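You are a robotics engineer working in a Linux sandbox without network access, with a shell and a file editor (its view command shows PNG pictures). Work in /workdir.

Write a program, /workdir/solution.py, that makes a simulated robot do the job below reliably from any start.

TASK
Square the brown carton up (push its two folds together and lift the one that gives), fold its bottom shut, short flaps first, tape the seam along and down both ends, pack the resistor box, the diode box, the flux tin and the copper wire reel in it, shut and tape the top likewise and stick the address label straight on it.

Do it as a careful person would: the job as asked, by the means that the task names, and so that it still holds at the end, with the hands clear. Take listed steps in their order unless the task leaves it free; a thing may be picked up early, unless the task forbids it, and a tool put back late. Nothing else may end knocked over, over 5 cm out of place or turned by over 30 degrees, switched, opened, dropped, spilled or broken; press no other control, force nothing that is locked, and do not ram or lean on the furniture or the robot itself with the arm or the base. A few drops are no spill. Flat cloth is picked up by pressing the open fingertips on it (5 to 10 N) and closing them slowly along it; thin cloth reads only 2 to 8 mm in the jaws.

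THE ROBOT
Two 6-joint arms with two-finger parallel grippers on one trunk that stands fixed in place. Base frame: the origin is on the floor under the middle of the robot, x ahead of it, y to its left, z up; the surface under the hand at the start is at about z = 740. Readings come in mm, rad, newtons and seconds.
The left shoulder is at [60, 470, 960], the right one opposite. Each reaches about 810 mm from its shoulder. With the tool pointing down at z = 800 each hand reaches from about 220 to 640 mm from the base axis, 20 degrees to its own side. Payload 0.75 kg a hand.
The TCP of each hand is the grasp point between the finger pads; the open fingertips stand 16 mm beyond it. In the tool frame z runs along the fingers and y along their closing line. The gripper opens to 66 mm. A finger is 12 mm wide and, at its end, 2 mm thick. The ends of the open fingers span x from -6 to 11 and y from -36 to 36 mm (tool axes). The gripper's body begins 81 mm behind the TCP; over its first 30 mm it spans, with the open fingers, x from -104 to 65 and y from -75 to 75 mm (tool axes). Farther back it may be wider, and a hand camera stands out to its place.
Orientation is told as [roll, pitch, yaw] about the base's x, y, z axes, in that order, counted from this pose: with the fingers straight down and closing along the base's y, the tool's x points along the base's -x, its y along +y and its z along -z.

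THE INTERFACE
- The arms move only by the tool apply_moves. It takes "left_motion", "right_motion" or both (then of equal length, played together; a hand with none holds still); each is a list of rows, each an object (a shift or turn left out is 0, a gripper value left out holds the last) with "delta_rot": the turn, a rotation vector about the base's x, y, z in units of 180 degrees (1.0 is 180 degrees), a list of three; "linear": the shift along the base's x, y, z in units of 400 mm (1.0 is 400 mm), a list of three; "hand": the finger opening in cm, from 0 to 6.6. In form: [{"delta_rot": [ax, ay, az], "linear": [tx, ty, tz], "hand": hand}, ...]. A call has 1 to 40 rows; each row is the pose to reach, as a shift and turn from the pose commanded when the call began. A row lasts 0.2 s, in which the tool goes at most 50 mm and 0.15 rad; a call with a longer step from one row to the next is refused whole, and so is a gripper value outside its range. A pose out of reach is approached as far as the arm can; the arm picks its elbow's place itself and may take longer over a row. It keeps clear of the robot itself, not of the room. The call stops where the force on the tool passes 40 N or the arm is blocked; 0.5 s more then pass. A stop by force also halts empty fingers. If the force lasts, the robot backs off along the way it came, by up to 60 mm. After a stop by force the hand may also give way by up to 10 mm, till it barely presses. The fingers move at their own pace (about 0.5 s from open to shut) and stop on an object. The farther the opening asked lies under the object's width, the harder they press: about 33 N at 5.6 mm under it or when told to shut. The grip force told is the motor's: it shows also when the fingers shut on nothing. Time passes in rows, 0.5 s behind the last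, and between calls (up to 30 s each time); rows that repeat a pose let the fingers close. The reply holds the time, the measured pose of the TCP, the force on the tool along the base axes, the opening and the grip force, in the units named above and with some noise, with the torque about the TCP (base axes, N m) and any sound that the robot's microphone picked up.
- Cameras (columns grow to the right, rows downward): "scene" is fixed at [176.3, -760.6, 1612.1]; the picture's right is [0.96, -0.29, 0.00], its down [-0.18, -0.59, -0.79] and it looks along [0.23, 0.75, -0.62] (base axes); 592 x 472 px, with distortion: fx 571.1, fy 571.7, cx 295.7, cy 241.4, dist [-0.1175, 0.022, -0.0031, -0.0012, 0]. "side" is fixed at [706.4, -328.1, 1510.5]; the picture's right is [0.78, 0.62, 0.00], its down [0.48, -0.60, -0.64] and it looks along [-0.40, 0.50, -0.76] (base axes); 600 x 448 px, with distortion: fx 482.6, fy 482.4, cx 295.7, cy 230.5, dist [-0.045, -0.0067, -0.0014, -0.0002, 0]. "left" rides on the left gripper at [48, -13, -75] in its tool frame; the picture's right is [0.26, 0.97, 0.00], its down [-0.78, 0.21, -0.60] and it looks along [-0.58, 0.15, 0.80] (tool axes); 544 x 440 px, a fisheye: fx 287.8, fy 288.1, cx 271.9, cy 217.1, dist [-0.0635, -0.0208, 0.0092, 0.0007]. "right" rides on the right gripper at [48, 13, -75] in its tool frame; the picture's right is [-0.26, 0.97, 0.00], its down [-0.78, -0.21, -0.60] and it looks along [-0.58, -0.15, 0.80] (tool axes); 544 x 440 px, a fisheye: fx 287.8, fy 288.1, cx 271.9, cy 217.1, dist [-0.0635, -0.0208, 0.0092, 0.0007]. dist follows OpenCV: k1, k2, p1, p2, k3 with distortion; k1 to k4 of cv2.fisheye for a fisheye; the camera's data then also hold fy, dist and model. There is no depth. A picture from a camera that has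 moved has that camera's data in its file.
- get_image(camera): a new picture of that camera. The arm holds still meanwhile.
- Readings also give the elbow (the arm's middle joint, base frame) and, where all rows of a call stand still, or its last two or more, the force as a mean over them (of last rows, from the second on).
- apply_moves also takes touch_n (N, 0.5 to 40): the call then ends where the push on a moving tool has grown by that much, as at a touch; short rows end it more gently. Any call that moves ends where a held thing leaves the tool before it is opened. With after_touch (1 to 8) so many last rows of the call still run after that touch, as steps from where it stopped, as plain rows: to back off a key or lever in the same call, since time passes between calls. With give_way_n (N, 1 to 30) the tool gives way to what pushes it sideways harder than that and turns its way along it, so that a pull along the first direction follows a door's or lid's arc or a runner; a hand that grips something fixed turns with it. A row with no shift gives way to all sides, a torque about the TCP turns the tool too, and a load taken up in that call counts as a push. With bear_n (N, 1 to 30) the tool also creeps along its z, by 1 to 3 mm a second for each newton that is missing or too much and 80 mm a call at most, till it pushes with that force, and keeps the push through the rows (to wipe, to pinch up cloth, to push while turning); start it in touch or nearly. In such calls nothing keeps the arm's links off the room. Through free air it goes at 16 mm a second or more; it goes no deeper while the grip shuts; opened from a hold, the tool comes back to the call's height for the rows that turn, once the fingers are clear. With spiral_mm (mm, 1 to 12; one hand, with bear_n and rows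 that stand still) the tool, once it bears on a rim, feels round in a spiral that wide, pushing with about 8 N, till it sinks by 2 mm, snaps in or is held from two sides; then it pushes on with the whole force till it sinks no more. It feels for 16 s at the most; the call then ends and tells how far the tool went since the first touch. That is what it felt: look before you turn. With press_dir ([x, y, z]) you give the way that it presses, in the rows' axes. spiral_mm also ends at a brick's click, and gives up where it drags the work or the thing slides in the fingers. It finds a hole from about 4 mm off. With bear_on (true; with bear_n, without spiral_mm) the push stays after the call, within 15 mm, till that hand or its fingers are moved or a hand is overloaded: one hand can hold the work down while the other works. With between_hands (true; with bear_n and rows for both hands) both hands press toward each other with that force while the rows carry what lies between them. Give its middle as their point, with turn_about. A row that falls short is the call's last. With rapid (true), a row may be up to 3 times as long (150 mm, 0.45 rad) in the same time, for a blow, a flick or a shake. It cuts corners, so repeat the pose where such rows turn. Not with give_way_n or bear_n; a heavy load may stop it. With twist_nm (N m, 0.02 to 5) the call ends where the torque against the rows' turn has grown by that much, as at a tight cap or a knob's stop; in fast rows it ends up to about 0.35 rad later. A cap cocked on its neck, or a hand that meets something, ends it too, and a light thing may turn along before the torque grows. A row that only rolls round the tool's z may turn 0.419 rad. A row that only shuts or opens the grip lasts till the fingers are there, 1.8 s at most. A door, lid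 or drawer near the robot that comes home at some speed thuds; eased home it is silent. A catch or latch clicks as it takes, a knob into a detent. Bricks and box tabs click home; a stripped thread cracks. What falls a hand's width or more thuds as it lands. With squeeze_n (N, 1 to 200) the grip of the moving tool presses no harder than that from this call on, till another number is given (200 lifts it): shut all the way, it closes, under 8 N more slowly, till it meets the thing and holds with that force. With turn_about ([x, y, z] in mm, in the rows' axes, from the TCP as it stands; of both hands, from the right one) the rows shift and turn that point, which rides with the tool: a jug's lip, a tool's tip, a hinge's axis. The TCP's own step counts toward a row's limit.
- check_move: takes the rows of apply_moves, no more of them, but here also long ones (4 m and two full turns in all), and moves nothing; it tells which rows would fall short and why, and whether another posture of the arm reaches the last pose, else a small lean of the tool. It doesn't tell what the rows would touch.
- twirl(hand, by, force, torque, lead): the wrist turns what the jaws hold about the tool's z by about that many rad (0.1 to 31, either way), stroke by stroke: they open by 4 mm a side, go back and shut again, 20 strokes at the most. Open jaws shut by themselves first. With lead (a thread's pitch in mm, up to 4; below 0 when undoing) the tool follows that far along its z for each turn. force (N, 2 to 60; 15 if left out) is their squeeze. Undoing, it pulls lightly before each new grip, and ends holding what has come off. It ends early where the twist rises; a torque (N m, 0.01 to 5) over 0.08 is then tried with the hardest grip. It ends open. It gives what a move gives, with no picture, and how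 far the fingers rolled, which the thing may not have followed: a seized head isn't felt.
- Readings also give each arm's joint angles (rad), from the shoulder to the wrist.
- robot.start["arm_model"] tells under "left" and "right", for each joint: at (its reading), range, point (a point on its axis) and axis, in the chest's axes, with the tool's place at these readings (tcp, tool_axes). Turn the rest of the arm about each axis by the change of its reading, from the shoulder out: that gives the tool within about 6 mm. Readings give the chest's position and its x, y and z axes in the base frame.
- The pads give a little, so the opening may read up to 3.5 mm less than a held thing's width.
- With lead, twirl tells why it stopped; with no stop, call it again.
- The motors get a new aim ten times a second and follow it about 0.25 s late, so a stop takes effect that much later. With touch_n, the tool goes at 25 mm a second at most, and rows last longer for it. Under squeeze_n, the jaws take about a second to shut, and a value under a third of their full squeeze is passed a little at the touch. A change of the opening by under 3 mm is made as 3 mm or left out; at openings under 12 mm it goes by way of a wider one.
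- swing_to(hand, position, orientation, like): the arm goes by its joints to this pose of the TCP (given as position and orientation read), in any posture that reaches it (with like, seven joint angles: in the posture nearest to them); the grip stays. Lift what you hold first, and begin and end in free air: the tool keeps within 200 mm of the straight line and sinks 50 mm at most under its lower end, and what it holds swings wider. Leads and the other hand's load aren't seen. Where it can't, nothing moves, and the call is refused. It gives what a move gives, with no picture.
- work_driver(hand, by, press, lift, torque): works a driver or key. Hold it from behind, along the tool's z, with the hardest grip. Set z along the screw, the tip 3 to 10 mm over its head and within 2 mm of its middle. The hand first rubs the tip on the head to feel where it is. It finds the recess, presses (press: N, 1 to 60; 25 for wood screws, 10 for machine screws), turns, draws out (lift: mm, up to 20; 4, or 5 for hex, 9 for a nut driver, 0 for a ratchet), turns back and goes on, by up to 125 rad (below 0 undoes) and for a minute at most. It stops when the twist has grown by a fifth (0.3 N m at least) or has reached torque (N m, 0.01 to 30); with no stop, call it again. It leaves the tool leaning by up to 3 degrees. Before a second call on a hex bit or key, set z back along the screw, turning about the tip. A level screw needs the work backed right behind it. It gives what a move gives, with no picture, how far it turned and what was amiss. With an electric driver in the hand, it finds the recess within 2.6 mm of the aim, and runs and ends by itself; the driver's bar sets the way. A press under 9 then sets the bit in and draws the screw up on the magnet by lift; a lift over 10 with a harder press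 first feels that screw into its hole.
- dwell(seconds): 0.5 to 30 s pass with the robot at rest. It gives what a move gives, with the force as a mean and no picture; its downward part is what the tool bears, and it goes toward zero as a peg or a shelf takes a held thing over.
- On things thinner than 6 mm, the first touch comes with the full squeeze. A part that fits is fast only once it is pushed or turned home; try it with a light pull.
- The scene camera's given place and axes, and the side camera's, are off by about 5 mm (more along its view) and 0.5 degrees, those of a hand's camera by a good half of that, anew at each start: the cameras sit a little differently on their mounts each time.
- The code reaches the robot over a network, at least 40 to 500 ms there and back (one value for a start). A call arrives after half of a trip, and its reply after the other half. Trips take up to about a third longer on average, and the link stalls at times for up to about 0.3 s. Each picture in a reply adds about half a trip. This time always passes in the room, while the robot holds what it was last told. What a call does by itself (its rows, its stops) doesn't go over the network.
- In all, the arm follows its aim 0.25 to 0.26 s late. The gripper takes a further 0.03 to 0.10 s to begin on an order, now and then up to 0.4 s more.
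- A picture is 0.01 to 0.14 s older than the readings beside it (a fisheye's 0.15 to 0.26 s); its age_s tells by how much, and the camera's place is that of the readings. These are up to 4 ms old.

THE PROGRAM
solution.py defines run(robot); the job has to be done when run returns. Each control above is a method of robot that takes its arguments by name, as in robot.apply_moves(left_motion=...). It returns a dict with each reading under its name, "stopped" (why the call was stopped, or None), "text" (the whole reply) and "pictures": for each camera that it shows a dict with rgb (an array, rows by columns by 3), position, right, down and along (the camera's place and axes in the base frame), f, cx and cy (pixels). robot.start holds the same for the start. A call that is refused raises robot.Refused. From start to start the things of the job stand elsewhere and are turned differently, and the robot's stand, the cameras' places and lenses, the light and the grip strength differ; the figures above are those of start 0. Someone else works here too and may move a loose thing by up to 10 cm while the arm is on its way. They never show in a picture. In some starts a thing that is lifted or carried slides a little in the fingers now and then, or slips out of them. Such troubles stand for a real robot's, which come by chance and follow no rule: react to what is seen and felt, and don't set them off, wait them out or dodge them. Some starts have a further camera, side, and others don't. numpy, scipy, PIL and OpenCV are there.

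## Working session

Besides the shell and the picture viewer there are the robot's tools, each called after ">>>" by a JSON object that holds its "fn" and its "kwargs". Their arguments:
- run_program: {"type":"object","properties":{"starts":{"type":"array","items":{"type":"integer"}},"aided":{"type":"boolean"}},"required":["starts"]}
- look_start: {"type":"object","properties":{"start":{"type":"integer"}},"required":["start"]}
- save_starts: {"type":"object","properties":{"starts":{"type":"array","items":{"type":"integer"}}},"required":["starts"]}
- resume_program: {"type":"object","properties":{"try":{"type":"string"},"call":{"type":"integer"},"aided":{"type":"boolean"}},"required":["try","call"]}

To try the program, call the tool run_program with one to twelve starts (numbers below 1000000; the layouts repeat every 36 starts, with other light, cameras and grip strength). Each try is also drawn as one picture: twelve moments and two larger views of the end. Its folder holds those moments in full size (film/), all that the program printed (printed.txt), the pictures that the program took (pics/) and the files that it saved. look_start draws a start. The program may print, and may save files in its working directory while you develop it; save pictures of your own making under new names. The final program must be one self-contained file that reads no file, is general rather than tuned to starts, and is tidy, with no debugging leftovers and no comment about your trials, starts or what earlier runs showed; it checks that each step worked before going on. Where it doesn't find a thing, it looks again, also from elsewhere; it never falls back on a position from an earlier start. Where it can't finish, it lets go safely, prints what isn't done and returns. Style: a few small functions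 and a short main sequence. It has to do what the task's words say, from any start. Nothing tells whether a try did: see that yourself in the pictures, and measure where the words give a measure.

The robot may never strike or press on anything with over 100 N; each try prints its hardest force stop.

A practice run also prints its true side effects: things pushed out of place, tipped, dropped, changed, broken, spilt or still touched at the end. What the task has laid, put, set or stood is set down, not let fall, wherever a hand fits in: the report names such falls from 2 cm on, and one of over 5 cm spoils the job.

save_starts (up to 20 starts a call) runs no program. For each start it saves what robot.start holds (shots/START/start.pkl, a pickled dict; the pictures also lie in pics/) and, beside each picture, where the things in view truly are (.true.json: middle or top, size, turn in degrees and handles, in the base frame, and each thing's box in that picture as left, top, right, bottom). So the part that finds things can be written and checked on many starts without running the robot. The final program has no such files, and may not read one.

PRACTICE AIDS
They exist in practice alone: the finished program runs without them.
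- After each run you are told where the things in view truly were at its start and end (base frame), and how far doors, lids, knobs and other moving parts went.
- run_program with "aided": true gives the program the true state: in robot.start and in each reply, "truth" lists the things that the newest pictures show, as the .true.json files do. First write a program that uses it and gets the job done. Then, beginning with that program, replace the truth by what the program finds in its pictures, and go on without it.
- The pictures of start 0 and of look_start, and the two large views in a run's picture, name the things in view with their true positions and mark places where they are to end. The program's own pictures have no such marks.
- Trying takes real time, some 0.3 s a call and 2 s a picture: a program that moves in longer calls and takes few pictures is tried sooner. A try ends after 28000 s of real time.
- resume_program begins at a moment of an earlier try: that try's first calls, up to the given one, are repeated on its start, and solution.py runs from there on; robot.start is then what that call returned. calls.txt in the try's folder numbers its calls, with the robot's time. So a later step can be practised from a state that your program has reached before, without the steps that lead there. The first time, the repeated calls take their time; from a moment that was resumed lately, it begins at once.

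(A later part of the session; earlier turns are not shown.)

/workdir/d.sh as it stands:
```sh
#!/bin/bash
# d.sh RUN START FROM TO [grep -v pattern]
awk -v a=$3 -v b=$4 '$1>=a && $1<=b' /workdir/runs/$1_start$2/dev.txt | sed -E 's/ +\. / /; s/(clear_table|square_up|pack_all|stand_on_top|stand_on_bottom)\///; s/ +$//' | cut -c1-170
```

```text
truly, parts that move: brown carton left bottom flap turns from 90 (shut) to 0 (open) degrees: 0 at the start, 0 to 164.9 on the way, 89.7 at the end; brown carton front bottom flap turns from 90 (shut) to 0 (open) degrees: 0 at the start, -2.1 to 90.5 on the way, 90 at the end; brown carton left wall turns from 90 (shut) to 0 (open) degrees: 2 at the start, 2 to 135 on the way, 87.5 at the end; brown carton back bottom flap turns from 90 (shut) to 0 (open) degrees: 0 at the start, -5.9 to 90.6 on the way, 90 at the end; brown carton right bottom flap turns from 90 (shut) to 0 (open) degrees: -0 at the start, -0 to 167.1 on the way, 89.7 at the end; brown carton left top flap turns from 90 (shut) to 0 (open) degrees: 0 at the start, -4.6 to 163.5 on the way, 95.5 at the end; brown carton front top flap turns from 90 (shut) to 0 (open) degrees: 0 at the start, -99.2 to 90.5 on the way, 90.5 at the end; brown carton back wall turns from 90 (shut) to 0 (open) degrees: 178 at the start, 45 to 178 on the way, 92.5 at the end
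335 rips [4, 1, 2, 5, 2, 2]
363 bare []
521 pack the goods: stopped in row 5 (left hand): the held thing left the tool; the commanded pose is now the measured one
744 rips [4, 1, 2, 6, 1, 3]
770 bare []
803 DONE t1640

start 14: the program ran to its end; ended at 1579 s after 804 calls; force stops 0; side effects: none; picture: runs/095_start14/film.png
truly, at the start (base frame, mm): resistor box middle [314.0, 34.0, 755.0], turned -155.0 degrees; brown carton inside top [334.0, 362.0, 818.0], turned -82.0 degrees; diode box middle [443.0, 73.0, 754.0], turned -96.0 degrees; flux tin middle [428.0, -26.0, 753.0], turned 62.0 degrees; copper wire reel middle [306.0, -54.0, 756.0], turned 167.0 degrees; address label middle [555.0, 65.0, 815.0], turned -79.0 degrees; blue banana plug middle [391.0, -139.0, 746.0], turned 90.0 degrees; black banana plug middle [329.0, -142.0, 746.0], turned 90.0 degrees; brown carton right bottom flap middle [320.0, 173.0, 744.0], turned to -0.0 degrees (shut 90.0, open 0.0); brown carton left bottom flap middle [289.0, 391.0, 748.0], turned to 0.0 degrees (shut 90.0, open 0.0); red banana plug middle [360.0, -177.0, 746.0], turned 90.0 degrees; green banana plug middle [298.0, -175.0, 746.0], turned 90.0 degrees; yellow banana plug middle [422.0, -173.0, 746.0], turned 90.0 degrees; brown carton right wall middle [404.0, 185.0, 744.0], turned to 2.0 degrees (shut 90.0, open 0.0); brown carton left wall middle [373.0, 403.0, 748.0], turned to 2.0 degrees (shut 90.0, open 0.0); brown carton front bottom flap middle [290.0, 355.0, 742.0], turned to 0.0 degrees (shut 90.0, open 0.0)
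truly, at the end (base frame, mm): brown carton middle [463.0, 132.0, 792.0], turned -143.0 degrees; address label middle [411.0, 157.0, 845.0], turned -55.0 degrees; green banana plug middle [298.0, -175.0, 746.0], turned 90.0 degrees; black banana plug middle [329.0, -142.0, 746.0], turned 90.0 degrees; red banana plug middle [360.0, -177.0, 746.0], turned 90.0 degrees; blue banana plug middle [391.0, -139.0, 746.0], turned 90.0 degrees; yellow banana plug middle [422.0, -173.0, 746.0], turned 90.0 degrees; brown carton back top flap middle [388.0, 219.0, 843.0], turned to 90.1 degrees (shut 90.0, open 0.0); brown carton back wall middle [364.0, 250.0, 792.0], turned to 92.6 degrees (shut 90.0, open 0.0); brown carton left top flap middle [473.0, 234.0, 837.0], turned to 93.6 degrees (shut 90.0, open 0.0); red tape gun middle [427.0, 572.0, 769.0], turned 5.0 degrees; brown carton right top flap middle [354.0, 147.0, 835.0], turned to 96.5 degrees (shut 90.0, open 0.0); brown carton right wall middle [325.0, 123.0, 792.0], turned to 87.4 degrees (shut 90.0, open 0.0); brown carton front top flap middle [440.0, 162.0, 843.0], turned to 90.4 degrees (shut 90.0, open 0.0); brown carton left wall middle [502.0, 259.0, 792.0], turned to 87.4 degrees (shut 90.0, open 0.0); wiring chart middle [687.0, -340.0, 894.0], turned -90.0 degrees
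truly, parts that move: brown carton right bottom flap turns from 90 (shut) to 0 (open) degrees: -0 at the start, -0 to 163.3 on the way, 89.7 at the end; brown carton left bottom flap turns from 90 (shut) to 0 (open) degrees: 0 at the start, 0 to 164.2 on the way, 89.7 at the end; brown carton right wall turns from 90 (shut) to 0 (open) degrees: 2 at the start, 2 to 135 on the way, 87.4 at the end; brown carton left wall turns from 90 (shut) to 0 (open) degrees: 2 at the start, 2 to 135 on the way, 87.4 at the end; brown carton front bottom flap turns from 90 (shut) to 0 (open) degrees: 0 at the start, -1 to 90.5 on the way, 90 at the end; brown carton back bottom flap turns from 90 (shut) to 0 (open) degrees: 0 at the start, -7.4 to 90.5 on the way, 90 at the end; brown carton back wall turns from 90 (shut) to 0 (open) degrees: 178 at the start, 45 to 178 on the way, 92.6 at the end; brown carton left top flap turns from 90 (shut) to 0 (open) degrees: 0 at the start, -5.6 to 162.5 on the way, 93.6 at the end
362 rips [4, 1, 2, 5, 2, 2]
389 bare []
732 rips [3, 1, 2, 5, 2, 3, 1]
758 bare []
804 DONE t1578

start 15: the program ran to its end; ended at 2111 s after 978 calls; force stops 2, the hardest at 40 N; side effects: none; picture: runs/095_start15/film.png
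truly, at the start (base frame, mm): resistor box middle [300.0, -3.0, 755.0], turned 63.0 degrees; brown carton inside top [414.0, 323.0, 818.0], turned -98.0 degrees; diode box middle [398.0, -7.0, 754.0], turned -88.0 degrees; flux tin middle [393.0, -95.0, 753.0], turned 74.0 degrees; copper wire reel middle [286.0, -109.0, 756.0], turned -88.0 degrees; address label middle [504.0, -41.0, 815.0], turned -86.0 degrees; brown carton right bottom flap middle [347.0, 146.0, 744.0], turned to -0.0 degrees (shut 90.0, open 0.0); black banana plug middle [279.0, -192.0, 746.0], turned 90.0 degrees; brown carton back bottom flap middle [349.0, 181.0, 751.0], turned to 0.0 degrees (shut 90.0, open 0.0); blue banana plug middle [341.0, -189.0, 746.0], turned 90.0 degrees; brown carton right wall middle [431.0, 133.0, 744.0], turned to 2.0 degrees (shut 90.0, open 0.0); label feeder middle [530.0, -39.0, 777.0], turned -86.0 degrees; brown carton back wall middle [437.0, 168.0, 751.0], turned to 178.0 degrees (shut 90.0, open 0.0); brown carton left bottom flap middle [380.0, 364.0, 748.0], turned to 0.0 degrees (shut 90.0, open 0.0); red banana plug middle [310.0, -227.0, 746.0], turned 90.0 degrees; green banana plug middle [248.0, -225.0, 746.0], turned 90.0 degrees
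truly, at the end (base frame, mm): brown carton middle [420.0, 124.0, 792.0], turned -146.0 degrees; address label middle [394.0, 161.0, 845.0], turned -56.0 degrees; black banana plug middle [279.0, -192.0, 746.0], turned 90.0 degrees; blue banana plug middle [341.0, -189.0, 746.0], turned 90.0 degrees; red banana plug middle [310.0, -227.0, 746.0], turned 90.0 degrees; green banana plug middle [248.0, -225.0, 746.0], turned 90.0 degrees; yellow banana plug middle [372.0, -223.0, 746.0], turned 90.0 degrees; brown carton back top flap middle [350.0, 216.0, 843.0], turned to 90.2 degrees (shut 90.0, open 0.0); brown carton left top flap middle [436.0, 226.0, 837.0], turned to 93.2 degrees (shut 90.0, open 0.0); brown carton back wall middle [329.0, 248.0, 792.0], turned to 92.5 degrees (shut 90.0, open 0.0); red tape gun middle [438.0, 540.0, 769.0], turned 0.0 degrees; label feeder middle [530.0, -39.0, 777.0], turned -86.0 degrees; brown carton right top flap middle [312.0, 146.0, 833.0], turned to 99.0 degrees (shut 90.0, open 0.0); brown carton right wall middle [281.0, 124.0, 792.0], turned to 87.4 degrees (shut 90.0, open 0.0); brown carton front top flap middle [398.0, 156.0, 843.0], turned to 90.4 degrees (shut 90.0, open 0.0); brown carton left wall middle [467.0, 249.0, 792.0], turned to 87.4 degrees (shut 90.0, open 0.0)
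truly, parts that move: brown carton right bottom flap turns from 90 (shut) to 0 (open) degrees: -0 at the start, -0 to 164.8 on the way, 89.7 at the end; brown carton back bottom flap turns from 90 (shut) to 0 (open) degrees: 0 at the start, -7.8 to 90.6 on the way, 90 at the end; brown carton right wall turns from 90 (shut) to 0 (open) degrees: 2 at the start, 2 to 135 on the way, 87.4 at the end; brown carton back wall turns from 90 (shut) to 0 (open) degrees: 178 at the start, 45 to 178 on the way, 92.5 at the end; brown carton left bottom flap turns from 90 (shut) to 0 (open) degrees: 0 at the start, 0 to 167.1 on the way, 89.7 at the end; brown carton right top flap turns from 90 (shut) to 0 (open) degrees: -0 at the start, -0 to 164.5 on the way, 99 at the end; brown carton back top flap turns from 90 (shut) to 0 (open) degrees: 0 at the start, -95.9 to 90.6 on the way, 90.2 at the end; brown carton front bottom flap turns from 90 (shut) to 0 (open) degrees: 0 at the start, -1.5 to 90.5 on the way, 90 at the end
326 rips [4, 1, 2, 5, 2, 3]
351 bare []
527 pack the goods: stopped in row 5 (left hand): the arm was blocked; the commanded pose is now the measured one
543 while letting go: stopped in row 11 (left hand): the arm was blocked (hand on the other arm); the commanded pose is now the measured one
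548 while letting go: stopped in row 9 (left hand): the arm was blocked; the commanded pose is now the measured one
575 pack the goods: stopped in row 7 (left hand): the arm was blocked; the commanded pose is now the measured one
588 while letting go: stopped in row 11 (left hand): the force on the tool passed its limit at 40 N (the readings are from after the stop) (hand on the other arm); the commanded pose is now the measured one
593 while letting go: stopped in row 11 (left hand): the arm was blocked (hand on the other arm); the commanded pose is now the measured one
619 pack the goods: stopped in row 5 (left hand): the arm was blocked; the commanded pose is now the measured one
634 while letting go: stopped in row 11 (left hand): the arm was blocked (hand on the other arm); the commanded pose is now the measured one
639 while letting go: stopped in row 8 (left hand): the arm was blocked (hand on the other arm); the commanded pose is now the measured one
666 pack the goods: stopped in row 6 (left hand): the arm was blocked; the commanded pose is now the measured one
711 pack the goods: stopped in row 6 (left hand): the arm was blocked; the commanded pose is now the measured one
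725 while letting go: stopped in row 11 (left hand): the force on the tool passed its limit at 40 N (the readings are from after the stop) (hand on the other arm); the commanded pose is now the measured one
730 while letting go: stopped in row 12 (left hand): the arm was blocked (hand on the other arm); the commanded pose is now the measured one
918 rips [3, 1, 2, 6, 1, 4]
943 bare []
978 DONE t2110

start 16: the program ran to its end; ended at 1716 s after 834 calls; force stops 0; side effects: none; picture: runs/095_start16/film.png
truly, at the start (base frame, mm): resistor box middle [337.0, 94.0, 755.0], turned -112.0 degrees; brown carton inside top [427.0, 410.0, 818.0], turned -100.0 degrees; diode box middle [450.0, 80.0, 754.0], turned 122.0 degrees; flux tin middle [446.0, -62.0, 753.0], turned 159.0 degrees; copper wire reel middle [327.0, -61.0, 756.0], turned -68.0 degrees; address label middle [561.0, -16.0, 815.0], turned -116.0 degrees; black banana plug middle [329.0, -142.0, 746.0], turned 90.0 degrees; blue banana plug middle [391.0, -139.0, 746.0], turned 90.0 degrees; green banana plug middle [298.0, -175.0, 746.0], turned 90.0 degrees; red banana plug middle [360.0, -177.0, 746.0], turned 90.0 degrees; brown carton back bottom flap middle [357.0, 270.0, 751.0], turned to 0.0 degrees (shut 90.0, open 0.0); brown carton front bottom flap middle [383.0, 417.0, 742.0], turned to 0.0 degrees (shut 90.0, open 0.0); yellow banana plug middle [422.0, -173.0, 746.0], turned 90.0 degrees; brown carton left bottom flap middle [393.0, 451.0, 748.0], turned to 0.0 degrees (shut 90.0, open 0.0); brown carton right bottom flap middle [355.0, 235.0, 744.0], turned to -0.0 degrees (shut 90.0, open 0.0); brown carton back wall middle [445.0, 254.0, 751.0], turned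 to 178.0 degrees (shut 90.0, open 0.0)
truly, at the end (base frame, mm): brown carton middle [419.0, 128.0, 792.0], turned -145.0 degrees; address label middle [391.0, 162.0, 845.0], turned -55.0 degrees; green banana plug middle [298.0, -175.0, 746.0], turned 90.0 degrees; black banana plug middle [329.0, -142.0, 746.0], turned 90.0 degrees; red banana plug middle [360.0, -177.0, 746.0], turned 90.0 degrees; blue banana plug middle [391.0, -139.0, 746.0], turned 90.0 degrees; yellow banana plug middle [422.0, -173.0, 746.0], turned 90.0 degrees; brown carton back top flap middle [347.0, 219.0, 843.0], turned to 90.3 degrees (shut 90.0, open 0.0); brown carton left top flap middle [433.0, 231.0, 834.0], turned to 97.2 degrees (shut 90.0, open 0.0); brown carton back wall middle [325.0, 250.0, 792.0], turned to 92.6 degrees (shut 90.0, open 0.0); brown carton right top flap middle [310.0, 147.0, 832.0], turned to 101.3 degrees (shut 90.0, open 0.0); brown carton left wall middle [463.0, 254.0, 792.0], turned to 87.4 degrees (shut 90.0, open 0.0); brown carton front top flap middle [397.0, 160.0, 843.0], turned to 90.5 degrees (shut 90.0, open 0.0); brown carton right wall middle [281.0, 124.0, 792.0], turned to 87.4 degrees (shut 90.0, open 0.0); red tape gun middle [453.0, 599.0, 769.0], turned -1.0 degrees; label feeder middle [585.0, -27.0, 777.0], turned -116.0 degrees
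truly, parts that move: brown carton back bottom flap turns from 90 (shut) to 0 (open) degrees: 0 at the start, -7.7 to 90.7 on the way, 90 at the end; brown carton front bottom flap turns from 90 (shut) to 0 (open) degrees: 0 at the start, -2.4 to 90.5 on the way, 90 at the end; brown carton left bottom flap turns from 90 (shut) to 0 (open) degrees: 0 at the start, 0 to 165.8 on the way, 89.7 at the end; brown carton right bottom flap turns from 90 (shut) to 0 (open) degrees: -0 at the start, -0 to 168.3 on the way, 89.7 at the end; brown carton back wall turns from 90 (shut) to 0 (open) degrees: 178 at the start, 45 to 178 on the way, 92.6 at the end; brown carton right wall turns from 90 (shut) to 0 (open) degrees: 2 at the start, 2 to 135 on the way, 87.4 at the end; brown carton left wall turns from 90 (shut) to 0 (open) degrees: 2 at the start, 2 to 135 on the way, 87.4 at the end; brown carton right top flap turns from 90 (shut) to 0 (open) degrees: -0 at the start, -0 to 169.2 on the way, 101.3 at the end
365 rips [3, 1, 1, 5, 2, 2]
390 bare []
586 pack the goods: stopped in row 4 (left hand): the held thing left the tool; the commanded pose is now the measured one
773 rips [4, 1, 2, 4, 2, 3, 1]
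798 bare []
834 DONE t1715

start 17: the program ran to its end; ended at 1611 s after 785 calls; force stops 0; side effects: none; picture: runs/095_start17/film.png
truly, at the start (base frame, mm): resistor box middle [407.0, 38.0, 755.0], turned -97.0 degrees; brown carton inside top [458.0, 343.0, 818.0], turned -87.0 degrees; diode box middle [493.0, 31.0, 754.0], turned 30.0 degrees; flux tin middle [467.0, -61.0, 753.0], turned -115.0 degrees; copper wire reel middle [352.0, -98.0, 756.0], turned -175.0 degrees; address label middle [610.0, -43.0, 815.0], turned -72.0 degrees; brown carton left bottom flap middle [417.0, 376.0, 748.0], turned to 0.0 degrees (shut 90.0, open 0.0); brown carton left wall middle [501.0, 380.0, 748.0], turned to 2.0 degrees (shut 90.0, open 0.0); brown carton front bottom flap middle [414.0, 341.0, 742.0], turned to 0.0 degrees (shut 90.0, open 0.0); brown carton left top flap middle [586.0, 383.0, 748.0], turned to 0.0 degrees (shut 90.0, open 0.0); red tape gun middle [485.0, 555.0, 769.0], turned 0.0 degrees; brown carton front top flap middle [592.0, 349.0, 742.0], turned to 0.0 degrees (shut 90.0, open 0.0); brown carton back bottom flap middle [421.0, 191.0, 751.0], turned to 0.0 degrees (shut 90.0, open 0.0); brown carton back wall middle [510.0, 195.0, 751.0], turned to 178.0 degrees (shut 90.0, open 0.0); brown carton right wall middle [511.0, 159.0, 744.0], turned to 2.0 degrees (shut 90.0, open 0.0); brown carton back top flap middle [598.0, 199.0, 751.0], turned to 0.0 degrees (shut 90.0, open 0.0)
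truly, at the end (base frame, mm): brown carton middle [421.0, 127.0, 792.0], turned -146.0 degrees; address label middle [395.0, 159.0, 845.0], turned -55.0 degrees; green banana plug middle [348.0, -225.0, 746.0], turned 90.0 degrees; black banana plug middle [379.0, -192.0, 746.0], turned 90.0 degrees; red banana plug middle [410.0, -227.0, 746.0], turned 90.0 degrees; blue banana plug middle [441.0, -189.0, 746.0], turned 90.0 degrees; brown carton back top flap middle [352.0, 219.0, 843.0], turned to 90.3 degrees (shut 90.0, open 0.0); yellow banana plug middle [472.0, -223.0, 746.0], turned 90.0 degrees; brown carton left top flap middle [438.0, 228.0, 834.0], turned to 97.1 degrees (shut 90.0, open 0.0); brown carton back wall middle [330.0, 250.0, 792.0], turned to 92.6 degrees (shut 90.0, open 0.0); brown carton right top flap middle [314.0, 148.0, 834.0], turned to 97.3 degrees (shut 90.0, open 0.0); brown carton right wall middle [283.0, 126.0, 792.0], turned to 87.4 degrees (shut 90.0, open 0.0); brown carton front top flap middle [400.0, 158.0, 843.0], turned to 90.5 degrees (shut 90.0, open 0.0); brown carton left wall middle [468.0, 251.0, 792.0], turned to 87.4 degrees (shut 90.0, open 0.0); red tape gun middle [485.0, 556.0, 769.0], turned 0.0 degrees; label feeder middle [634.0, -35.0, 777.0], turned -72.0 degrees
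truly, parts that move: brown carton left bottom flap turns from 90 (shut) to 0 (open) degrees: 0 at the start, 0 to 164.9 on the way, 89.7 at the end; brown carton left wall turns from 90 (shut) to 0 (open) degrees: 2 at the start, 2 to 135 on the way, 87.4 at the end; brown carton front bottom flap turns from 90 (shut) to 0 (open) degrees: 0 at the start, -3.8 to 90.6 on the way, 90 at the end; brown carton left top flap turns from 90 (shut) to 0 (open) degrees: 0 at the start, -6.7 to 164.3 on the way, 97.1 at the end; brown carton front top flap turns from 90 (shut) to 0 (open) degrees: 0 at the start, -96.4 to 90.5 on the way, 90.5 at the end; brown carton back bottom flap turns from 90 (shut) to 0 (open) degrees: 0 at the start, -7.6 to 90.7 on the way, 90 at the end; brown carton back wall turns from 90 (shut) to 0 (open) degrees: 178 at the start, 45 to 178 on the way, 92.6 at the end; brown carton right wall turns from 90 (shut) to 0 (open) degrees: 2 at the start, 2 to 135 on the way, 87.4 at the end
357 rips [3, 1, 3, 5, 2, 2]
384 bare []
726 rips [4, 1, 2, 5, 2, 4, 1]
751 bare []
785 DONE t1610

start 18: the program ran to its end; ended at 1536 s after 793 calls; force stops 0; side effects: none; picture: runs/095_start18/film.png
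truly, at the start (base frame, mm): resistor box middle [325.0, 7.0, 755.0], turned -105.0 degrees; brown carton inside top [364.0, 343.0, 818.0], turned -98.0 degrees; diode box middle [444.0, 5.0, 754.0], turned 0.0 degrees; flux tin middle [417.0, -90.0, 753.0], turned -132.0 degrees; copper wire reel middle [336.0, -118.0, 756.0], turned -172.0 degrees; address label middle [542.0, -64.0, 815.0], turned -73.0 degrees; brown carton left wall middle [413.0, 372.0, 748.0], turned to 2.0 degrees (shut 90.0, open 0.0); brown carton left bottom flap middle [329.0, 383.0, 748.0], turned to 0.0 degrees (shut 90.0, open 0.0); brown carton front bottom flap middle [320.0, 349.0, 742.0], turned to 0.0 degrees (shut 90.0, open 0.0); brown carton left top flap middle [497.0, 360.0, 748.0], turned to 0.0 degrees (shut 90.0, open 0.0); brown carton front top flap middle [496.0, 324.0, 742.0], turned to 0.0 degrees (shut 90.0, open 0.0); brown carton back wall middle [387.0, 188.0, 751.0], turned to 178.0 degrees (shut 90.0, open 0.0); brown carton back bottom flap middle [299.0, 201.0, 751.0], turned to 0.0 degrees (shut 90.0, open 0.0); brown carton back top flap middle [475.0, 176.0, 751.0], turned to 0.0 degrees (shut 90.0, open 0.0); brown carton right wall middle [382.0, 153.0, 744.0], turned to 2.0 degrees (shut 90.0, open 0.0); brown carton right bottom flap middle [298.0, 165.0, 744.0], turned to -0.0 degrees (shut 90.0, open 0.0)
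truly, at the end (base frame, mm): brown carton middle [411.0, 124.0, 792.0], turned -147.0 degrees; address label middle [387.0, 140.0, 845.0], turned -52.0 degrees; black banana plug middle [329.0, -192.0, 746.0], turned 90.0 degrees; green banana plug middle [298.0, -225.0, 746.0], turned 90.0 degrees; red banana plug middle [360.0, -227.0, 746.0], turned 90.0 degrees; blue banana plug middle [391.0, -189.0, 746.0], turned 90.0 degrees; yellow banana plug middle [422.0, -223.0, 746.0], turned 90.0 degrees; brown carton back top flap middle [343.0, 217.0, 843.0], turned to 90.1 degrees (shut 90.0, open 0.0); brown carton left top flap middle [429.0, 225.0, 836.0], turned to 94.9 degrees (shut 90.0, open 0.0); brown carton back wall middle [322.0, 249.0, 792.0], turned to 92.6 degrees (shut 90.0, open 0.0); brown carton right top flap middle [304.0, 147.0, 835.0], turned to 96.7 degrees (shut 90.0, open 0.0); label feeder middle [542.0, -77.0, 777.0], turned -60.0 degrees; brown carton right wall middle [273.0, 125.0, 792.0], turned to 87.4 degrees (shut 90.0, open 0.0); brown carton front top flap middle [390.0, 156.0, 843.0], turned to 90.5 degrees (shut 90.0, open 0.0); brown carton left wall middle [460.0, 248.0, 792.0], turned to 87.4 degrees (shut 90.0, open 0.0); red tape gun middle [493.0, 542.0, 769.0], turned -3.0 degrees
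truly, parts that move: brown carton left wall turns from 90 (shut) to 0 (open) degrees: 2 at the start, 2 to 135 on the way, 87.4 at the end; brown carton left bottom flap turns from 90 (shut) to 0 (open) degrees: 0 at the start, 0 to 164.6 on the way, 89.7 at the end; brown carton front bottom flap turns from 90 (shut) to 0 (open) degrees: 0 at the start, -2.4 to 90.5 on the way, 90 at the end; brown carton left top flap turns from 90 (shut) to 0 (open) degrees: 0 at the start, -5.8 to 163.1 on the way, 94.9 at the end; brown carton front top flap turns from 90 (shut) to 0 (open) degrees: 0 at the start, -96.7 to 90.5 on the way, 90.5 at the end; brown carton back wall turns from 90 (shut) to 0 (open) degrees: 178 at the start, 45 to 178 on the way, 92.6 at the end; brown carton back bottom flap turns from 90 (shut) to 0 (open) degrees: 0 at the start, -6.7 to 90.6 on the way, 90 at the end; brown carton back top flap turns from 90 (shut) to 0 (open) degrees: 0 at the start, -97.6 to 90.5 on the way, 90.1 at the end
314 rips [4, 1, 2, 5, 2, 2]
339 bare []
663 rips [4, 1, 1, 6, 1, 3]
688 bare []
709 stick the label on: stopped in row 11 (right hand): the arm was blocked (hand on something outside); the commanded pose is now the measured one
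743 stick the label on: stopped in row 11 (right hand): the arm was blocked (hand on something outside); the commanded pose is now the measured one
793 DONE t1535

start 19: the program ran to its end; ended at 1709 s after 784 calls; force stops 0; side effects: none; picture: runs/095_start19/film.png
truly, at the start (base frame, mm): resistor box middle [322.0, 28.0, 755.0], turned -10.0 degrees; brown carton inside top [393.0, 340.0, 818.0], turned -87.0 degrees; diode box middle [447.0, 18.0, 754.0], turned -138.0 degrees; flux tin middle [478.0, -73.0, 753.0], turned -55.0 degrees; copper wire reel middle [348.0, -57.0, 756.0], turned 129.0 degrees; address label middle [589.0, -52.0, 815.0], turned -71.0 degrees; black banana plug middle [329.0, -191.0, 746.0], turned 90.0 degrees; blue banana plug middle [391.0, -188.0, 746.0], turned 90.0 degrees; brown carton right bottom flap middle [361.0, 154.0, 744.0], turned to -0.0 degrees (shut 90.0, open 0.0); brown carton left bottom flap middle [351.0, 374.0, 748.0], turned to 0.0 degrees (shut 90.0, open 0.0); red banana plug middle [360.0, -226.0, 746.0], turned 90.0 degrees; brown carton front bottom flap middle [349.0, 338.0, 742.0], turned to 0.0 degrees (shut 90.0, open 0.0); green banana plug middle [298.0, -224.0, 746.0], turned 90.0 degrees; yellow banana plug middle [422.0, -222.0, 746.0], turned 90.0 degrees; brown carton back bottom flap middle [356.0, 189.0, 751.0], turned to 0.0 degrees (shut 90.0, open 0.0); brown carton left wall middle [436.0, 378.0, 748.0], turned to 2.0 degrees (shut 90.0, open 0.0)
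truly, at the end (base frame, mm): brown carton middle [420.0, 120.0, 792.0], turned -146.0 degrees; address label middle [391.0, 153.0, 845.0], turned -56.0 degrees; black banana plug middle [329.0, -191.0, 746.0], turned 90.0 degrees; green banana plug middle [298.0, -224.0, 746.0], turned 90.0 degrees; red banana plug middle [360.0, -226.0, 746.0], turned 90.0 degrees; blue banana plug middle [391.0, -188.0, 746.0], turned 90.0 degrees; yellow banana plug middle [422.0, -222.0, 746.0], turned 90.0 degrees; brown carton back top flap middle [350.0, 212.0, 843.0], turned to 90.3 degrees (shut 90.0, open 0.0); brown carton left top flap middle [437.0, 222.0, 832.0], turned to 100.1 degrees (shut 90.0, open 0.0); brown carton back wall middle [329.0, 244.0, 792.0], turned to 92.6 degrees (shut 90.0, open 0.0); red tape gun middle [430.0, 535.0, 769.0], turned -1.0 degrees; brown carton right top flap middle [312.0, 142.0, 833.0], turned to 98.6 degrees (shut 90.0, open 0.0); brown carton right wall middle [282.0, 119.0, 792.0], turned to 87.4 degrees (shut 90.0, open 0.0); brown carton left wall middle [467.0, 244.0, 792.0], turned to 87.4 degrees (shut 90.0, open 0.0); brown carton front top flap middle [399.0, 152.0, 843.0], turned to 90.6 degrees (shut 90.0, open 0.0); label feeder middle [614.0, -44.0, 777.0], turned -71.0 degrees
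truly, parts that move: brown carton right bottom flap turns from 90 (shut) to 0 (open) degrees: -0 at the start, -0 to 167.9 on the way, 89.7 at the end; brown carton left bottom flap turns from 90 (shut) to 0 (open) degrees: 0 at the start, 0 to 167 on the way, 89.7 at the end; brown carton front bottom flap turns from 90 (shut) to 0 (open) degrees: 0 at the start, -1.5 to 90.6 on the way, 90 at the end; brown carton back bottom flap turns from 90 (shut) to 0 (open) degrees: 0 at the start, -7 to 90.6 on the way, 90 at the end; brown carton left wall turns from 90 (shut) to 0 (open) degrees: 2 at the start, 2 to 135 on the way, 87.4 at the end; brown carton back wall turns from 90 (shut) to 0 (open) degrees: 178 at the start, 45 to 178 on the way, 92.6 at the end; brown carton right wall turns from 90 (shut) to 0 (open) degrees: 2 at the start, 2 to 135 on the way, 87.4 at the end; brown carton back top flap turns from 90 (shut) to 0 (open) degrees: 0 at the start, -96.9 to 90.6 on the way, 90.3 at the end
355 rips [3, 1, 2, 5, 2, 2]
381 bare []
725 rips [3, 1, 1, 2, 5, 2, 3]
751 bare []
784 DONE t1708

start 20: the program ran to its end; ended at 1627 s after 761 calls; force stops 0; side effects: none; picture: runs/095_start20/film.png
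truly, at the start (base frame, mm): resistor box middle [341.0, 6.0, 755.0], turned -85.0 degrees; brown carton inside top [357.0, 352.0, 818.0], turned -91.0 degrees; diode box middle [430.0, -1.0, 754.0], turned 12.0 degrees; flux tin middle [426.0, -81.0, 753.0], turned 2.0 degrees; copper wire reel middle [338.0, -101.0, 756.0], turned 170.0 degrees; address label middle [549.0, 13.0, 815.0], turned -102.0 degrees; brown carton right bottom flap middle [313.0, 167.0, 744.0], turned to -0.0 degrees (shut 90.0, open 0.0); brown carton back bottom flap middle [310.0, 203.0, 751.0], turned to 0.0 degrees (shut 90.0, open 0.0); brown carton right wall middle [398.0, 166.0, 744.0], turned to 2.0 degrees (shut 90.0, open 0.0); brown carton back wall middle [399.0, 201.0, 751.0], turned to 178.0 degrees (shut 90.0, open 0.0); brown carton left wall middle [402.0, 386.0, 748.0], turned to 2.0 degrees (shut 90.0, open 0.0); brown carton left bottom flap middle [317.0, 388.0, 748.0], turned to 0.0 degrees (shut 90.0, open 0.0); black banana plug middle [329.0, -192.0, 746.0], turned 90.0 degrees; red tape gun middle [439.0, 549.0, 769.0], turned -1.0 degrees; brown carton front bottom flap middle [312.0, 352.0, 742.0], turned to 0.0 degrees (shut 90.0, open 0.0); blue banana plug middle [391.0, -189.0, 746.0], turned 90.0 degrees
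truly, at the end (base frame, mm): brown carton middle [428.0, 121.0, 792.0], turned -146.0 degrees; address label middle [402.0, 156.0, 845.0], turned -56.0 degrees; black banana plug middle [329.0, -192.0, 746.0], turned 90.0 degrees; green banana plug middle [298.0, -225.0, 746.0], turned 90.0 degrees; red banana plug middle [360.0, -227.0, 746.0], turned 90.0 degrees; blue banana plug middle [391.0, -189.0, 746.0], turned 90.0 degrees; yellow banana plug middle [422.0, -223.0, 746.0], turned 90.0 degrees; brown carton back top flap middle [360.0, 214.0, 843.0], turned to 90.2 degrees (shut 90.0, open 0.0); brown carton left top flap middle [445.0, 223.0, 835.0], turned to 95.5 degrees (shut 90.0, open 0.0); brown carton back wall middle [338.0, 245.0, 792.0], turned to 92.1 degrees (shut 90.0, open 0.0); red tape gun middle [438.0, 546.0, 769.0], turned -5.0 degrees; brown carton right top flap middle [321.0, 143.0, 834.0], turned to 98.5 degrees (shut 90.0, open 0.0); brown carton right wall middle [291.0, 121.0, 792.0], turned to 87.9 degrees (shut 90.0, open 0.0); brown carton front top flap middle [407.0, 153.0, 843.0], turned to 90.5 degrees (shut 90.0, open 0.0); brown carton left wall middle [476.0, 246.0, 792.0], turned to 87.9 degrees (shut 90.0, open 0.0); label feeder middle [575.0, 7.0, 777.0], turned -102.0 degrees
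truly, parts that move: brown carton right bottom flap turns from 90 (shut) to 0 (open) degrees: -0 at the start, -0 to 166 on the way, 89.7 at the end; brown carton back bottom flap turns from 90 (shut) to 0 (open) degrees: 0 at the start, -6.9 to 90.6 on the way, 90 at the end; brown carton right wall turns from 90 (shut) to 0 (open) degrees: 2 at the start, 2 to 135 on the way, 87.9 at the end; brown carton back wall turns from 90 (shut) to 0 (open) degrees: 178 at the start, 45 to 178 on the way, 92.1 at the end; brown carton left wall turns from 90 (shut) to 0 (open) degrees: 2 at the start, 2 to 135 on the way, 87.9 at the end; brown carton left bottom flap turns from 90 (shut) to 0 (open) degrees: 0 at the start, 0 to 163.8 on the way, 89.7 at the end; brown carton front bottom flap turns from 90 (shut) to 0 (open) degrees: 0 at the start, -4.1 to 90.6 on the way, 90 at the end; brown carton back top flap turns from 90 (shut) to 0 (open) degrees: 0 at the start, -93.9 to 90.6 on the way, 90.2 at the end
328 rips [3, 1, 3, 5, 1, 2]
353 bare []
700 rips [3, 1, 2, 5, 2, 4]
727 bare []
761 DONE t1627

start 21: the program ran to its end; ended at 602 s after 316 calls; force stops 1, the hardest at 46 N; side effects: none; picture: runs/095_start21/film.png
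truly, at the start (base frame, mm): resistor box middle [304.0, 41.0, 755.0], turned -77.0 degrees; brown carton inside top [455.0, 350.0, 818.0], turned -116.0 degrees; diode box middle [466.0, -55.0, 754.0], turned 100.0 degrees; flux tin middle [580.0, 101.0, 753.0], turned 154.0 degrees; copper wire reel middle [313.0, -118.0, 756.0], turned 109.0 degrees; address label middle [560.0, -25.0, 815.0], turned -110.0 degrees; brown carton front bottom flap middle [415.0, 369.0, 742.0], turned to 0.0 degrees (shut 90.0, open 0.0); brown carton left bottom flap middle [433.0, 399.0, 748.0], turned to 0.0 degrees (shut 90.0, open 0.0); brown carton back bottom flap middle [350.0, 234.0, 751.0], turned to 0.0 degrees (shut 90.0, open 0.0); brown carton right bottom flap middle [338.0, 200.0, 744.0], turned to -0.0 degrees (shut 90.0, open 0.0); brown carton left wall middle [510.0, 362.0, 748.0], turned to 2.0 degrees (shut 90.0, open 0.0); brown carton back wall middle [430.0, 195.0, 751.0], turned to 178.0 degrees (shut 90.0, open 0.0); wiring chart middle [687.0, -390.0, 894.0], turned -90.0 degrees; red tape gun middle [459.0, 541.0, 769.0], turned 0.0 degrees; brown carton right wall middle [415.0, 163.0, 744.0], turned to 2.0 degrees (shut 90.0, open 0.0); brown carton left top flap middle [587.0, 326.0, 748.0], turned to 0.0 degrees (shut 90.0, open 0.0)
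truly, at the end (base frame, mm): brown carton middle [381.0, 322.0, 742.0], turned -93.0 degrees; resistor box middle [386.0, -120.0, 755.0], turned -89.0 degrees; brown carton inside top [336.0, 325.0, 818.0], turned -93.0 degrees; diode box middle [443.0, -76.0, 754.0], turned -60.0 degrees; flux tin middle [467.0, -11.0, 753.0], turned 169.0 degrees; copper wire reel middle [313.0, -118.0, 756.0], turned 109.0 degrees; address label middle [560.0, -25.0, 815.0], turned -110.0 degrees; red tape gun middle [459.0, 544.0, 769.0], turned -4.0 degrees; brown carton left wall middle [383.0, 357.0, 748.0], turned to 2.0 degrees (shut 90.0, open 0.0); brown carton left top flap middle [468.0, 353.0, 748.0], turned to -0.1 degrees (shut 90.0, open 0.0); brown carton left bottom flap middle [298.0, 362.0, 749.0], turned to -0.6 degrees (shut 90.0, open 0.0); brown carton right wall middle [371.0, 137.0, 744.0], turned to 2.0 degrees (shut 90.0, open 0.0); brown carton back wall middle [373.0, 173.0, 751.0], turned to 178.0 degrees (shut 90.0, open 0.0); brown carton right bottom flap middle [286.0, 142.0, 745.0], turned to 0.6 degrees (shut 90.0, open 0.0); brown carton front top flap middle [470.0, 318.0, 742.0], turned to 0.3 degrees (shut 90.0, open 0.0); brown carton front bottom flap middle [292.0, 327.0, 742.0], turned to 0.9 degrees (shut 90.0, open 0.0)
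truly, parts that move: brown carton front bottom flap turns from 90 (shut) to 0 (open) degrees: 0 at the start, 0 to 1.1 on the way, 0.9 at the end; brown carton left bottom flap turns from 90 (shut) to 0 (open) degrees: 0 at the start, -0.7 to 0 on the way, -0.6 at the end; brown carton back bottom flap turns from 90 (shut) to 0 (open) degrees: 0 at the start, -0.2 to 0 on the way, -0.2 at the end; brown carton right bottom flap turns from 90 (shut) to 0 (open) degrees: -0 at the start, -0 to 0.6 on the way, 0.6 at the end; brown carton left wall turns from 90 (shut) to 0 (open) degrees: 2 at the start, 2 to 2.1 on the way, 2 at the end; brown carton back wall turns from 90 (shut) to 0 (open) degrees: 178 at the start, 177.9 to 178 on the way, 178 at the end; brown carton right wall turns from 90 (shut) to 0 (open) degrees: 2 at the start, 2 to 2.1 on the way, 2 at the end; brown carton left top flap turns from 90 (shut) to 0 (open) degrees: 0 at the start, -0.6 to 0 on the way, -0.1 at the end
96 move the resistor box out of the way: stopped in row 2 (left hand): the force on the tool passed its limit at 46 N (the readings are from after the stop); the commanded pose is now the measured one
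230 square the carton up: neither fold gives
235 while letting go: stopped in row 11 (right hand): the held thing left the tool; the commanded pose is now the measured one
273 square the carton up: neither fold gives
304 square the carton up: stopped in row 5 (right hand): the arm was blocked (hand on something outside); the commanded pose is now the measured one
316 Not done: square the carton up stage 2

start 22: the program ran to its end; ended at 1917 s after 799 calls; force stops 0; side effects: none; picture: runs/095_start22/film.png
truly, at the start (base frame, mm): resistor box middle [287.0, 18.0, 755.0], turned -78.0 degrees; brown carton inside top [395.0, 345.0, 818.0], turned -90.0 degrees; diode box middle [409.0, 29.0, 754.0], turned -115.0 degrees; flux tin middle [416.0, -98.0, 753.0], turned -76.0 degrees; copper wire reel middle [320.0, -96.0, 756.0], turned -90.0 degrees; address label middle [545.0, -25.0, 815.0], turned -90.0 degrees; brown carton right bottom flap middle [355.0, 160.0, 744.0], turned to -0.0 degrees (shut 90.0, open 0.0); brown carton back bottom flap middle [351.0, 195.0, 751.0], turned to 0.0 degrees (shut 90.0, open 0.0); brown carton left bottom flap middle [355.0, 380.0, 748.0], turned to 0.0 degrees (shut 90.0, open 0.0); brown carton front bottom flap middle [351.0, 345.0, 742.0], turned to 0.0 degrees (shut 90.0, open 0.0); brown carton left wall middle [440.0, 380.0, 748.0], turned to 2.0 degrees (shut 90.0, open 0.0); brown carton right wall middle [440.0, 160.0, 744.0], turned to 2.0 degrees (shut 90.0, open 0.0); black banana plug middle [329.0, -192.0, 746.0], turned 90.0 degrees; blue banana plug middle [391.0, -189.0, 746.0], turned 90.0 degrees; brown carton back wall middle [440.0, 195.0, 751.0], turned to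 178.0 degrees (shut 90.0, open 0.0); green banana plug middle [298.0, -225.0, 746.0], turned 90.0 degrees
truly, at the end (base frame, mm): brown carton middle [422.0, 120.0, 792.0], turned -147.0 degrees; address label middle [399.0, 153.0, 845.0], turned -58.0 degrees; black banana plug middle [329.0, -192.0, 746.0], turned 90.0 degrees; green banana plug middle [298.0, -225.0, 746.0], turned 90.0 degrees; red banana plug middle [360.0, -227.0, 746.0], turned 90.0 degrees; blue banana plug middle [391.0, -189.0, 746.0], turned 90.0 degrees; yellow banana plug middle [422.0, -223.0, 746.0], turned 90.0 degrees; brown carton back top flap middle [353.0, 213.0, 843.0], turned to 90.1 degrees (shut 90.0, open 0.0); brown carton left top flap middle [440.0, 222.0, 835.0], turned to 96.0 degrees (shut 90.0, open 0.0); brown carton back wall middle [332.0, 245.0, 792.0], turned to 92.6 degrees (shut 90.0, open 0.0); red tape gun middle [445.0, 547.0, 769.0], turned 0.0 degrees; brown carton right top flap middle [315.0, 143.0, 834.0], turned to 97.6 degrees (shut 90.0, open 0.0); brown carton front top flap middle [401.0, 152.0, 843.0], turned to 90.5 degrees (shut 90.0, open 0.0); brown carton left wall middle [471.0, 244.0, 792.0], turned to 87.4 degrees (shut 90.0, open 0.0); brown carton right wall middle [284.0, 121.0, 792.0], turned to 87.4 degrees (shut 90.0, open 0.0); label feeder middle [571.0, -25.0, 777.0], turned -90.0 degrees
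truly, parts that move: brown carton right bottom flap turns from 90 (shut) to 0 (open) degrees: -0 at the start, -0 to 162.2 on the way, 89.7 at the end; brown carton back bottom flap turns from 90 (shut) to 0 (open) degrees: 0 at the start, -7.6 to 90.5 on the way, 90 at the end; brown carton left bottom flap turns from 90 (shut) to 0 (open) degrees: 0 at the start, 0 to 164 on the way, 89.7 at the end; brown carton front bottom flap turns from 90 (shut) to 0 (open) degrees: 0 at the start, -0.6 to 90.5 on the way, 90 at the end; brown carton left wall turns from 90 (shut) to 0 (open) degrees: 2 at the start, 2 to 135 on the way, 87.4 at the end; brown carton right wall turns from 90 (shut) to 0 (open) degrees: 2 at the start, 2 to 135 on the way, 87.4 at the end; brown carton back wall turns from 90 (shut) to 0 (open) degrees: 178 at the start, 45 to 178 on the way, 92.6 at the end; brown carton right top flap turns from 90 (shut) to 0 (open) degrees: -0 at the start, -0 to 162.9 on the way, 97.6 at the end
361 rips [3, 1, 2, 5, 2, 3]
387 bare []
738 rips [4, 1, 1, 5, 2, 4]
764 bare []
799 DONE t1916
```

```bash
cd /workdir; ./d.sh 095 11 60 175 | grep -v 'travel' | cut -c1-150 | head -120
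```

```text
62 calibrate t129 l 310,166,933 e-47,-65,-5 F-2,2,1 w66
63 calibrate t131 l 264,101,929 e-1,-1,-1 F-2,3,0 w66
66 calibrate t137 l 293,459,1120 e-2,-2,-1 F2,0,-1 w66
69 calibrate t144 l 295,458,1123 e0,0,-1 F0,0,2 w66
70 calibrate t145 r 305,-164,1030 e0,0,0 F0,0,0 w66
70 STAGE 1 clear_table(g) t145
71 find_things/find_gun t150 l 355,516,997 e0,0,-1 F-3,0,-1 w66
73 find_things/find_gun gun TRUE 433,597,769 y1  GOT 431,596,769 y2  q147 0.6s
74 find_things/find_carton t155 l 428,361,1061 e0,0,-1 F-4,2,-4 w66
75 find_things/find_carton t157 r 332,76,1003 e0,1,-2 F-3,-6,-2 w66
79 find_things/find_carton carton TRUE 516,318,746 y1 llying s2 c0 n0 f0 r0 l0 t1 GOT 518,319,745 y0 llying s2 c0 n0 f0 r0 l0 q90,87 1.1s
80 find_things/find_label t163 l 409,216,1053 e-1,-1,-2 F-3,4,-3 w66
81 find_things/find_label t165 r 380,-50,1020 e-1,0,-2 F-5,-8,-5 w66
85 find_things/find_label label TRUE 550,47,815 y10  GOT 550,46,815 y10  q113,133 0.3s
85 find_things/find_good good resistor box TRUE 330,131,755 y-6  GOT 332,130,755 y-5  q116,54 3.1s
85 find_things/find_good good diode box TRUE 440,62,754 y129  GOT 442,61,754 y130  q84,95 3.1s
85 find_things/find_good good flux tin TRUE 408,-56,753 y-114  GOT 408,-57,753 y0  q24,199 0.2s
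85 find_things/find_good good copper wire reel TRUE 310,-6,756 y-13  GOT 313,-8,756 y0  q138,181 0.2s
85 park/find_goods/find_good good resistor box TRUE 330,131,755 y-6  GOT 332,130,755 y-5  q116,54 3.2s
85 park/find_goods/find_good good diode box TRUE 440,62,754 y129  GOT 442,61,754 y130  q84,95 3.1s
85 park/find_goods/find_good good flux tin TRUE 408,-56,753 y-114  GOT 408,-57,753 y0  q24,199 0.2s
85 park/find_goods/find_good good copper wire reel TRUE 310,-6,756 y-13  GOT 313,-8,756 y0  q138,181 0.2s
86 park/pick t185 r 301,-169,1017 e-1,-1,3 F4,5,2 w66
87 park/pick t188 l 312,135,870 e-1,-2,0 F0,-1,2 w66
89 park/pick/find_good good resistor box TRUE 330,131,755 y-6  GOT 331,130,755 y-6  q134 1.8s
90 park/pick t193 l 348,131,797 e-1,-2,-1 F0,-1,2 w66
91 park/pick t194 l 349,128,796 e-1,0,0 F-3,4,2 w66
92 park/pick t195 l 346,129,756 e2,-1,0 F0,-1,2 w66
93 park/pick t196 l 347,129,755 e1,0,1 F-3,5,2 w66
94 park/pick t197 l 347,129,755 e1,0,1 F-2,5,2 w48
95 park/pick t199 l 348,128,864 e0,1,2 F0,0,-4 w48
96 park/set_down t203 l 590,151,867 e0,0,-1 F-11,5,-1 w48
97 park/set_down t204 l 590,151,800 e0,0,1 F1,0,1 w48
98 park/set_down t206 l 590,151,762 e0,1,-5 F-4,2,7 w48
99 park/set_down t208 l 589,151,763 e1,1,-5 F-6,3,0 w59
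100 park/set_down t210 l 592,150,800 e-2,1,-4 F6,-2,-2 w59
101 park/set_down t211 l 591,152,870 e-1,-1,-4 F0,0,-2 w59
102 park/find_good t213 l 409,215,1052 e-1,1,0 F4,-4,2 w66
103 park/find_good t216 r 379,-51,1021 e0,0,-3 F-6,-8,-4 w66
107 park/find_good good resistor box TRUE 588,166,763 y-90  GOT 593,164,755 y-91  q134,70 3.1s
107 park/find_goods/find_good good resistor box TRUE 588,166,763 y-90  GOT 593,164,755 y-91  q134,70 2.9s
107 park/find_goods/find_good good diode box TRUE 440,62,754 y129  GOT 442,61,754 y129  q81,103 2.8s
107 park/find_goods/find_good good flux tin TRUE 408,-56,753 y-114  GOT 408,-58,753 y0  q14,200 0.2s
107 park/find_goods/find_good good copper wire reel TRUE 310,-6,756 y-13  GOT 313,-9,756 y0  q134,189 0.2s
108 park/pick t231 r 302,-170,1017 e-2,0,3 F3,3,0 w66
109 park/pick t233 l 417,92,860 e1,-1,1 F1,-1,1 w66
111 park/pick/find_good good diode box TRUE 440,62,754 y129  GOT 441,63,754 y129  q137 1.7s
112 park/pick t238 l 448,56,794 e1,-2,0 F-1,1,1 w62
113 park/pick t239 l 449,51,794 e0,2,0 F-4,4,1 w62
114 park/pick t240 l 450,52,754 e-1,1,0 F-2,2,3 w62
115 park/pick t241 l 450,52,754 e-1,1,0 F3,-5,-3 w62
116 park/pick t242 l 450,52,754 e0,1,0 F4,-5,0 w42
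117 park/pick t244 l 451,52,862 e-1,1,2 F0,0,-3 w42
118 park/set_down t248 l 351,-78,866 e-1,1,-2 F-3,10,0 w42
119 park/set_down t249 l 349,-76,798 e1,-1,1 F0,-2,1 w42
120 park/set_down t250 l 350,-78,797 e1,1,2 F-4,12,0 w42
121 park/set_down t251 l 349,-77,798 e1,0,1 F4,-10,-3 w42
122 park/set_down t253 l 351,-78,759 e-1,1,-4 F1,-3,1 w42
123 park/set_down t255 l 351,-77,756 e-1,0,-1 F-4,8,1 w53
124 park/set_down t256 l 352,-77,795 e-2,0,-1 F3,-6,-3 w53
125 park/set_down t257 l 352,-76,865 e-1,-1,-1 F0,1,-3 w53
126 park/find_good t260 l 410,215,1050 e-2,1,1 F5,-4,3 w66
127 park/find_good t263 r 379,-51,1020 e0,0,-2 F-6,-8,-4 w66
131 park/find_good good diode box TRUE 336,-77,754 y180  GOT 339,-78,754 y-180  q55,130 3.2s
131 STAGE 2 square_up(g) t265
132 lay_ready/drag/slide t272 r 301,-171,1017 e-1,1,3 F3,4,1 w66
133 lay_ready/drag/slide t274 l 517,319,854 e1,0,-1 F1,0,2 w20
134 lay_ready/drag/slide t275 l 517,321,770 e0,-2,-2 F1,0,2 w20
135 lay_ready/drag/slide t276 l 519,319,767 e-1,0,1 F1,0,2 w20
136 lay_ready/drag/slide t278 l 513,320,750 e4,-1,-2 F-7,4,27 w20
137 lay_ready/drag/slide t283 l 369,287,751 e-1,1,-3 F9,-2,9 w20
138 lay_ready/drag/slide t284 l 369,286,848 e-1,2,0 F0,0,-3 w20
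139 lay_ready/find_carton t287 l 347,368,1065 e0,1,0 F0,0,-3 w66
140 lay_ready/find_carton t289 r 251,85,1009 e0,0,-3 F-2,-7,-2 w66
144 lay_ready/find_carton carton TRUE 374,288,748 y13 llying s2 c0 n0 f0 r0 l0 t2 GOT 376,284,745 y14 llying s2 c0 n0 f0 r0 l0 q98,86 1.1s
145 lay_ready/drag/slide t295 r 299,-169,1016 e1,-1,4 F3,3,1 w66
146 lay_ready/drag/slide t299 l 409,149,855 e0,-1,-2 F-4,5,1 w20
147 lay_ready/drag/slide t300 l 409,149,770 e0,-1,-2 F1,0,2 w20
148 lay_ready/drag/slide t301 l 410,148,767 e0,0,1 F1,-1,2 w20
149 lay_ready/drag/slide t302 l 404,152,747 e5,-4,1 F-7,6,20 w21
150 lay_ready/drag/slide t304 l 365,149,748 e3,-1,0 F7,-3,5 w20
151 lay_ready/drag/slide t306 l 367,144,846 e1,3,2 F0,0,-3 w20
152 lay_ready/find_carton t309 l 345,368,1062 e1,1,3 F5,-2,1 w66
153 lay_ready/find_carton t312 r 250,82,1006 e0,3,0 F-2,-7,-1 w66
157 lay_ready/find_carton carton TRUE 362,287,748 y4 llying s2 c0 n0 f0 r0 l0 t2 GOT 363,284,745 y4 llying s2 c0 n0 f0 r0 l0 q83,93 1.0s
158 cage_folds t319 l 350,488,847 e2,0,0 F1,0,2 w66
159 cage_folds t323 r 381,77,853 e1,-1,-3 F-5,-6,1 w66
160 cage_folds t324 l 350,484,762 e1,0,-1 F0,1,2 w6 r 382,78,767 e-1,1,-3 F-1,-1,1 w14
161 cage_folds t325 r 381,80,764 e0,-1,1 F-4,-6,2 w14
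162 cage_folds t326 l 351,483,761 e0,1,0 F-3,-1,3 w6
163 cage_folds t328 l 350,483,741 e1,-1,-2 F-12,3,20 w5 r 380,81,743 e1,0,-6 F-9,-18,17 w15
164 cage_folds t330 l 353,466,742 e-1,3,-2 F3,8,1 w5 r 375,99,743 e5,-4,-3 F-7,-18,10 w16
165 pop/press_folds t331 l 354,466,741 e-1,-1,-1 F4,9,-3 w5 r 376,99,759 e3,0,8 F1,-6,-5 w16
166 pop/press_folds t332 l 353,465,742 e0,0,-2 F3,15,-5 w4 r 376,99,760 e3,0,7 F5,-12,-4 w16
167 pop/press_folds t333 l 353,464,743 e0,1,-2 F1,19,-4 w3 r 378,100,760 e2,0,6 F3,-17,-3 w17
168 pop/press_folds t335 l 352,464,743 e0,1,-3 F1,28,-6 w2 r 379,100,762 e1,-1,5 F3,-24,-3 w18
169 pop/press_folds t336 l 354,460,743 e-1,-1,-3 F2,18,-3 w4 r 375,95,760 e4,4,28 F6,-8,-8 w17
170 pop/press_folds t338 l 355,452,743 e0,-5,0 F-2,1,0 w6 r 373,85,757 e6,13,58 F0,1,1 w25 stopped in row 5 (right hand): the arm was blocked (hand on
171 pop/press_folds t339 l 355,452,743 e0,0,0 F0,0,0 w6
172 pop/press_folds t339 r 373,86,757 e0,0,0 F1,2,0 w15
172 PRINT square the carton up: stopped in row 5 (right hand): the arm was blocked (hand on something outside); the commanded pose is now the measured
173 withdraw/release t340 l 355,452,743 e0,0,0 F-1,-1,0 w6
174 withdraw/release t341 l 355,450,744 e0,2,-1 F-3,0,7 w20
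175 withdraw/release t344 l 353,477,846 e0,-1,1 F0,-2,-4 w21
```

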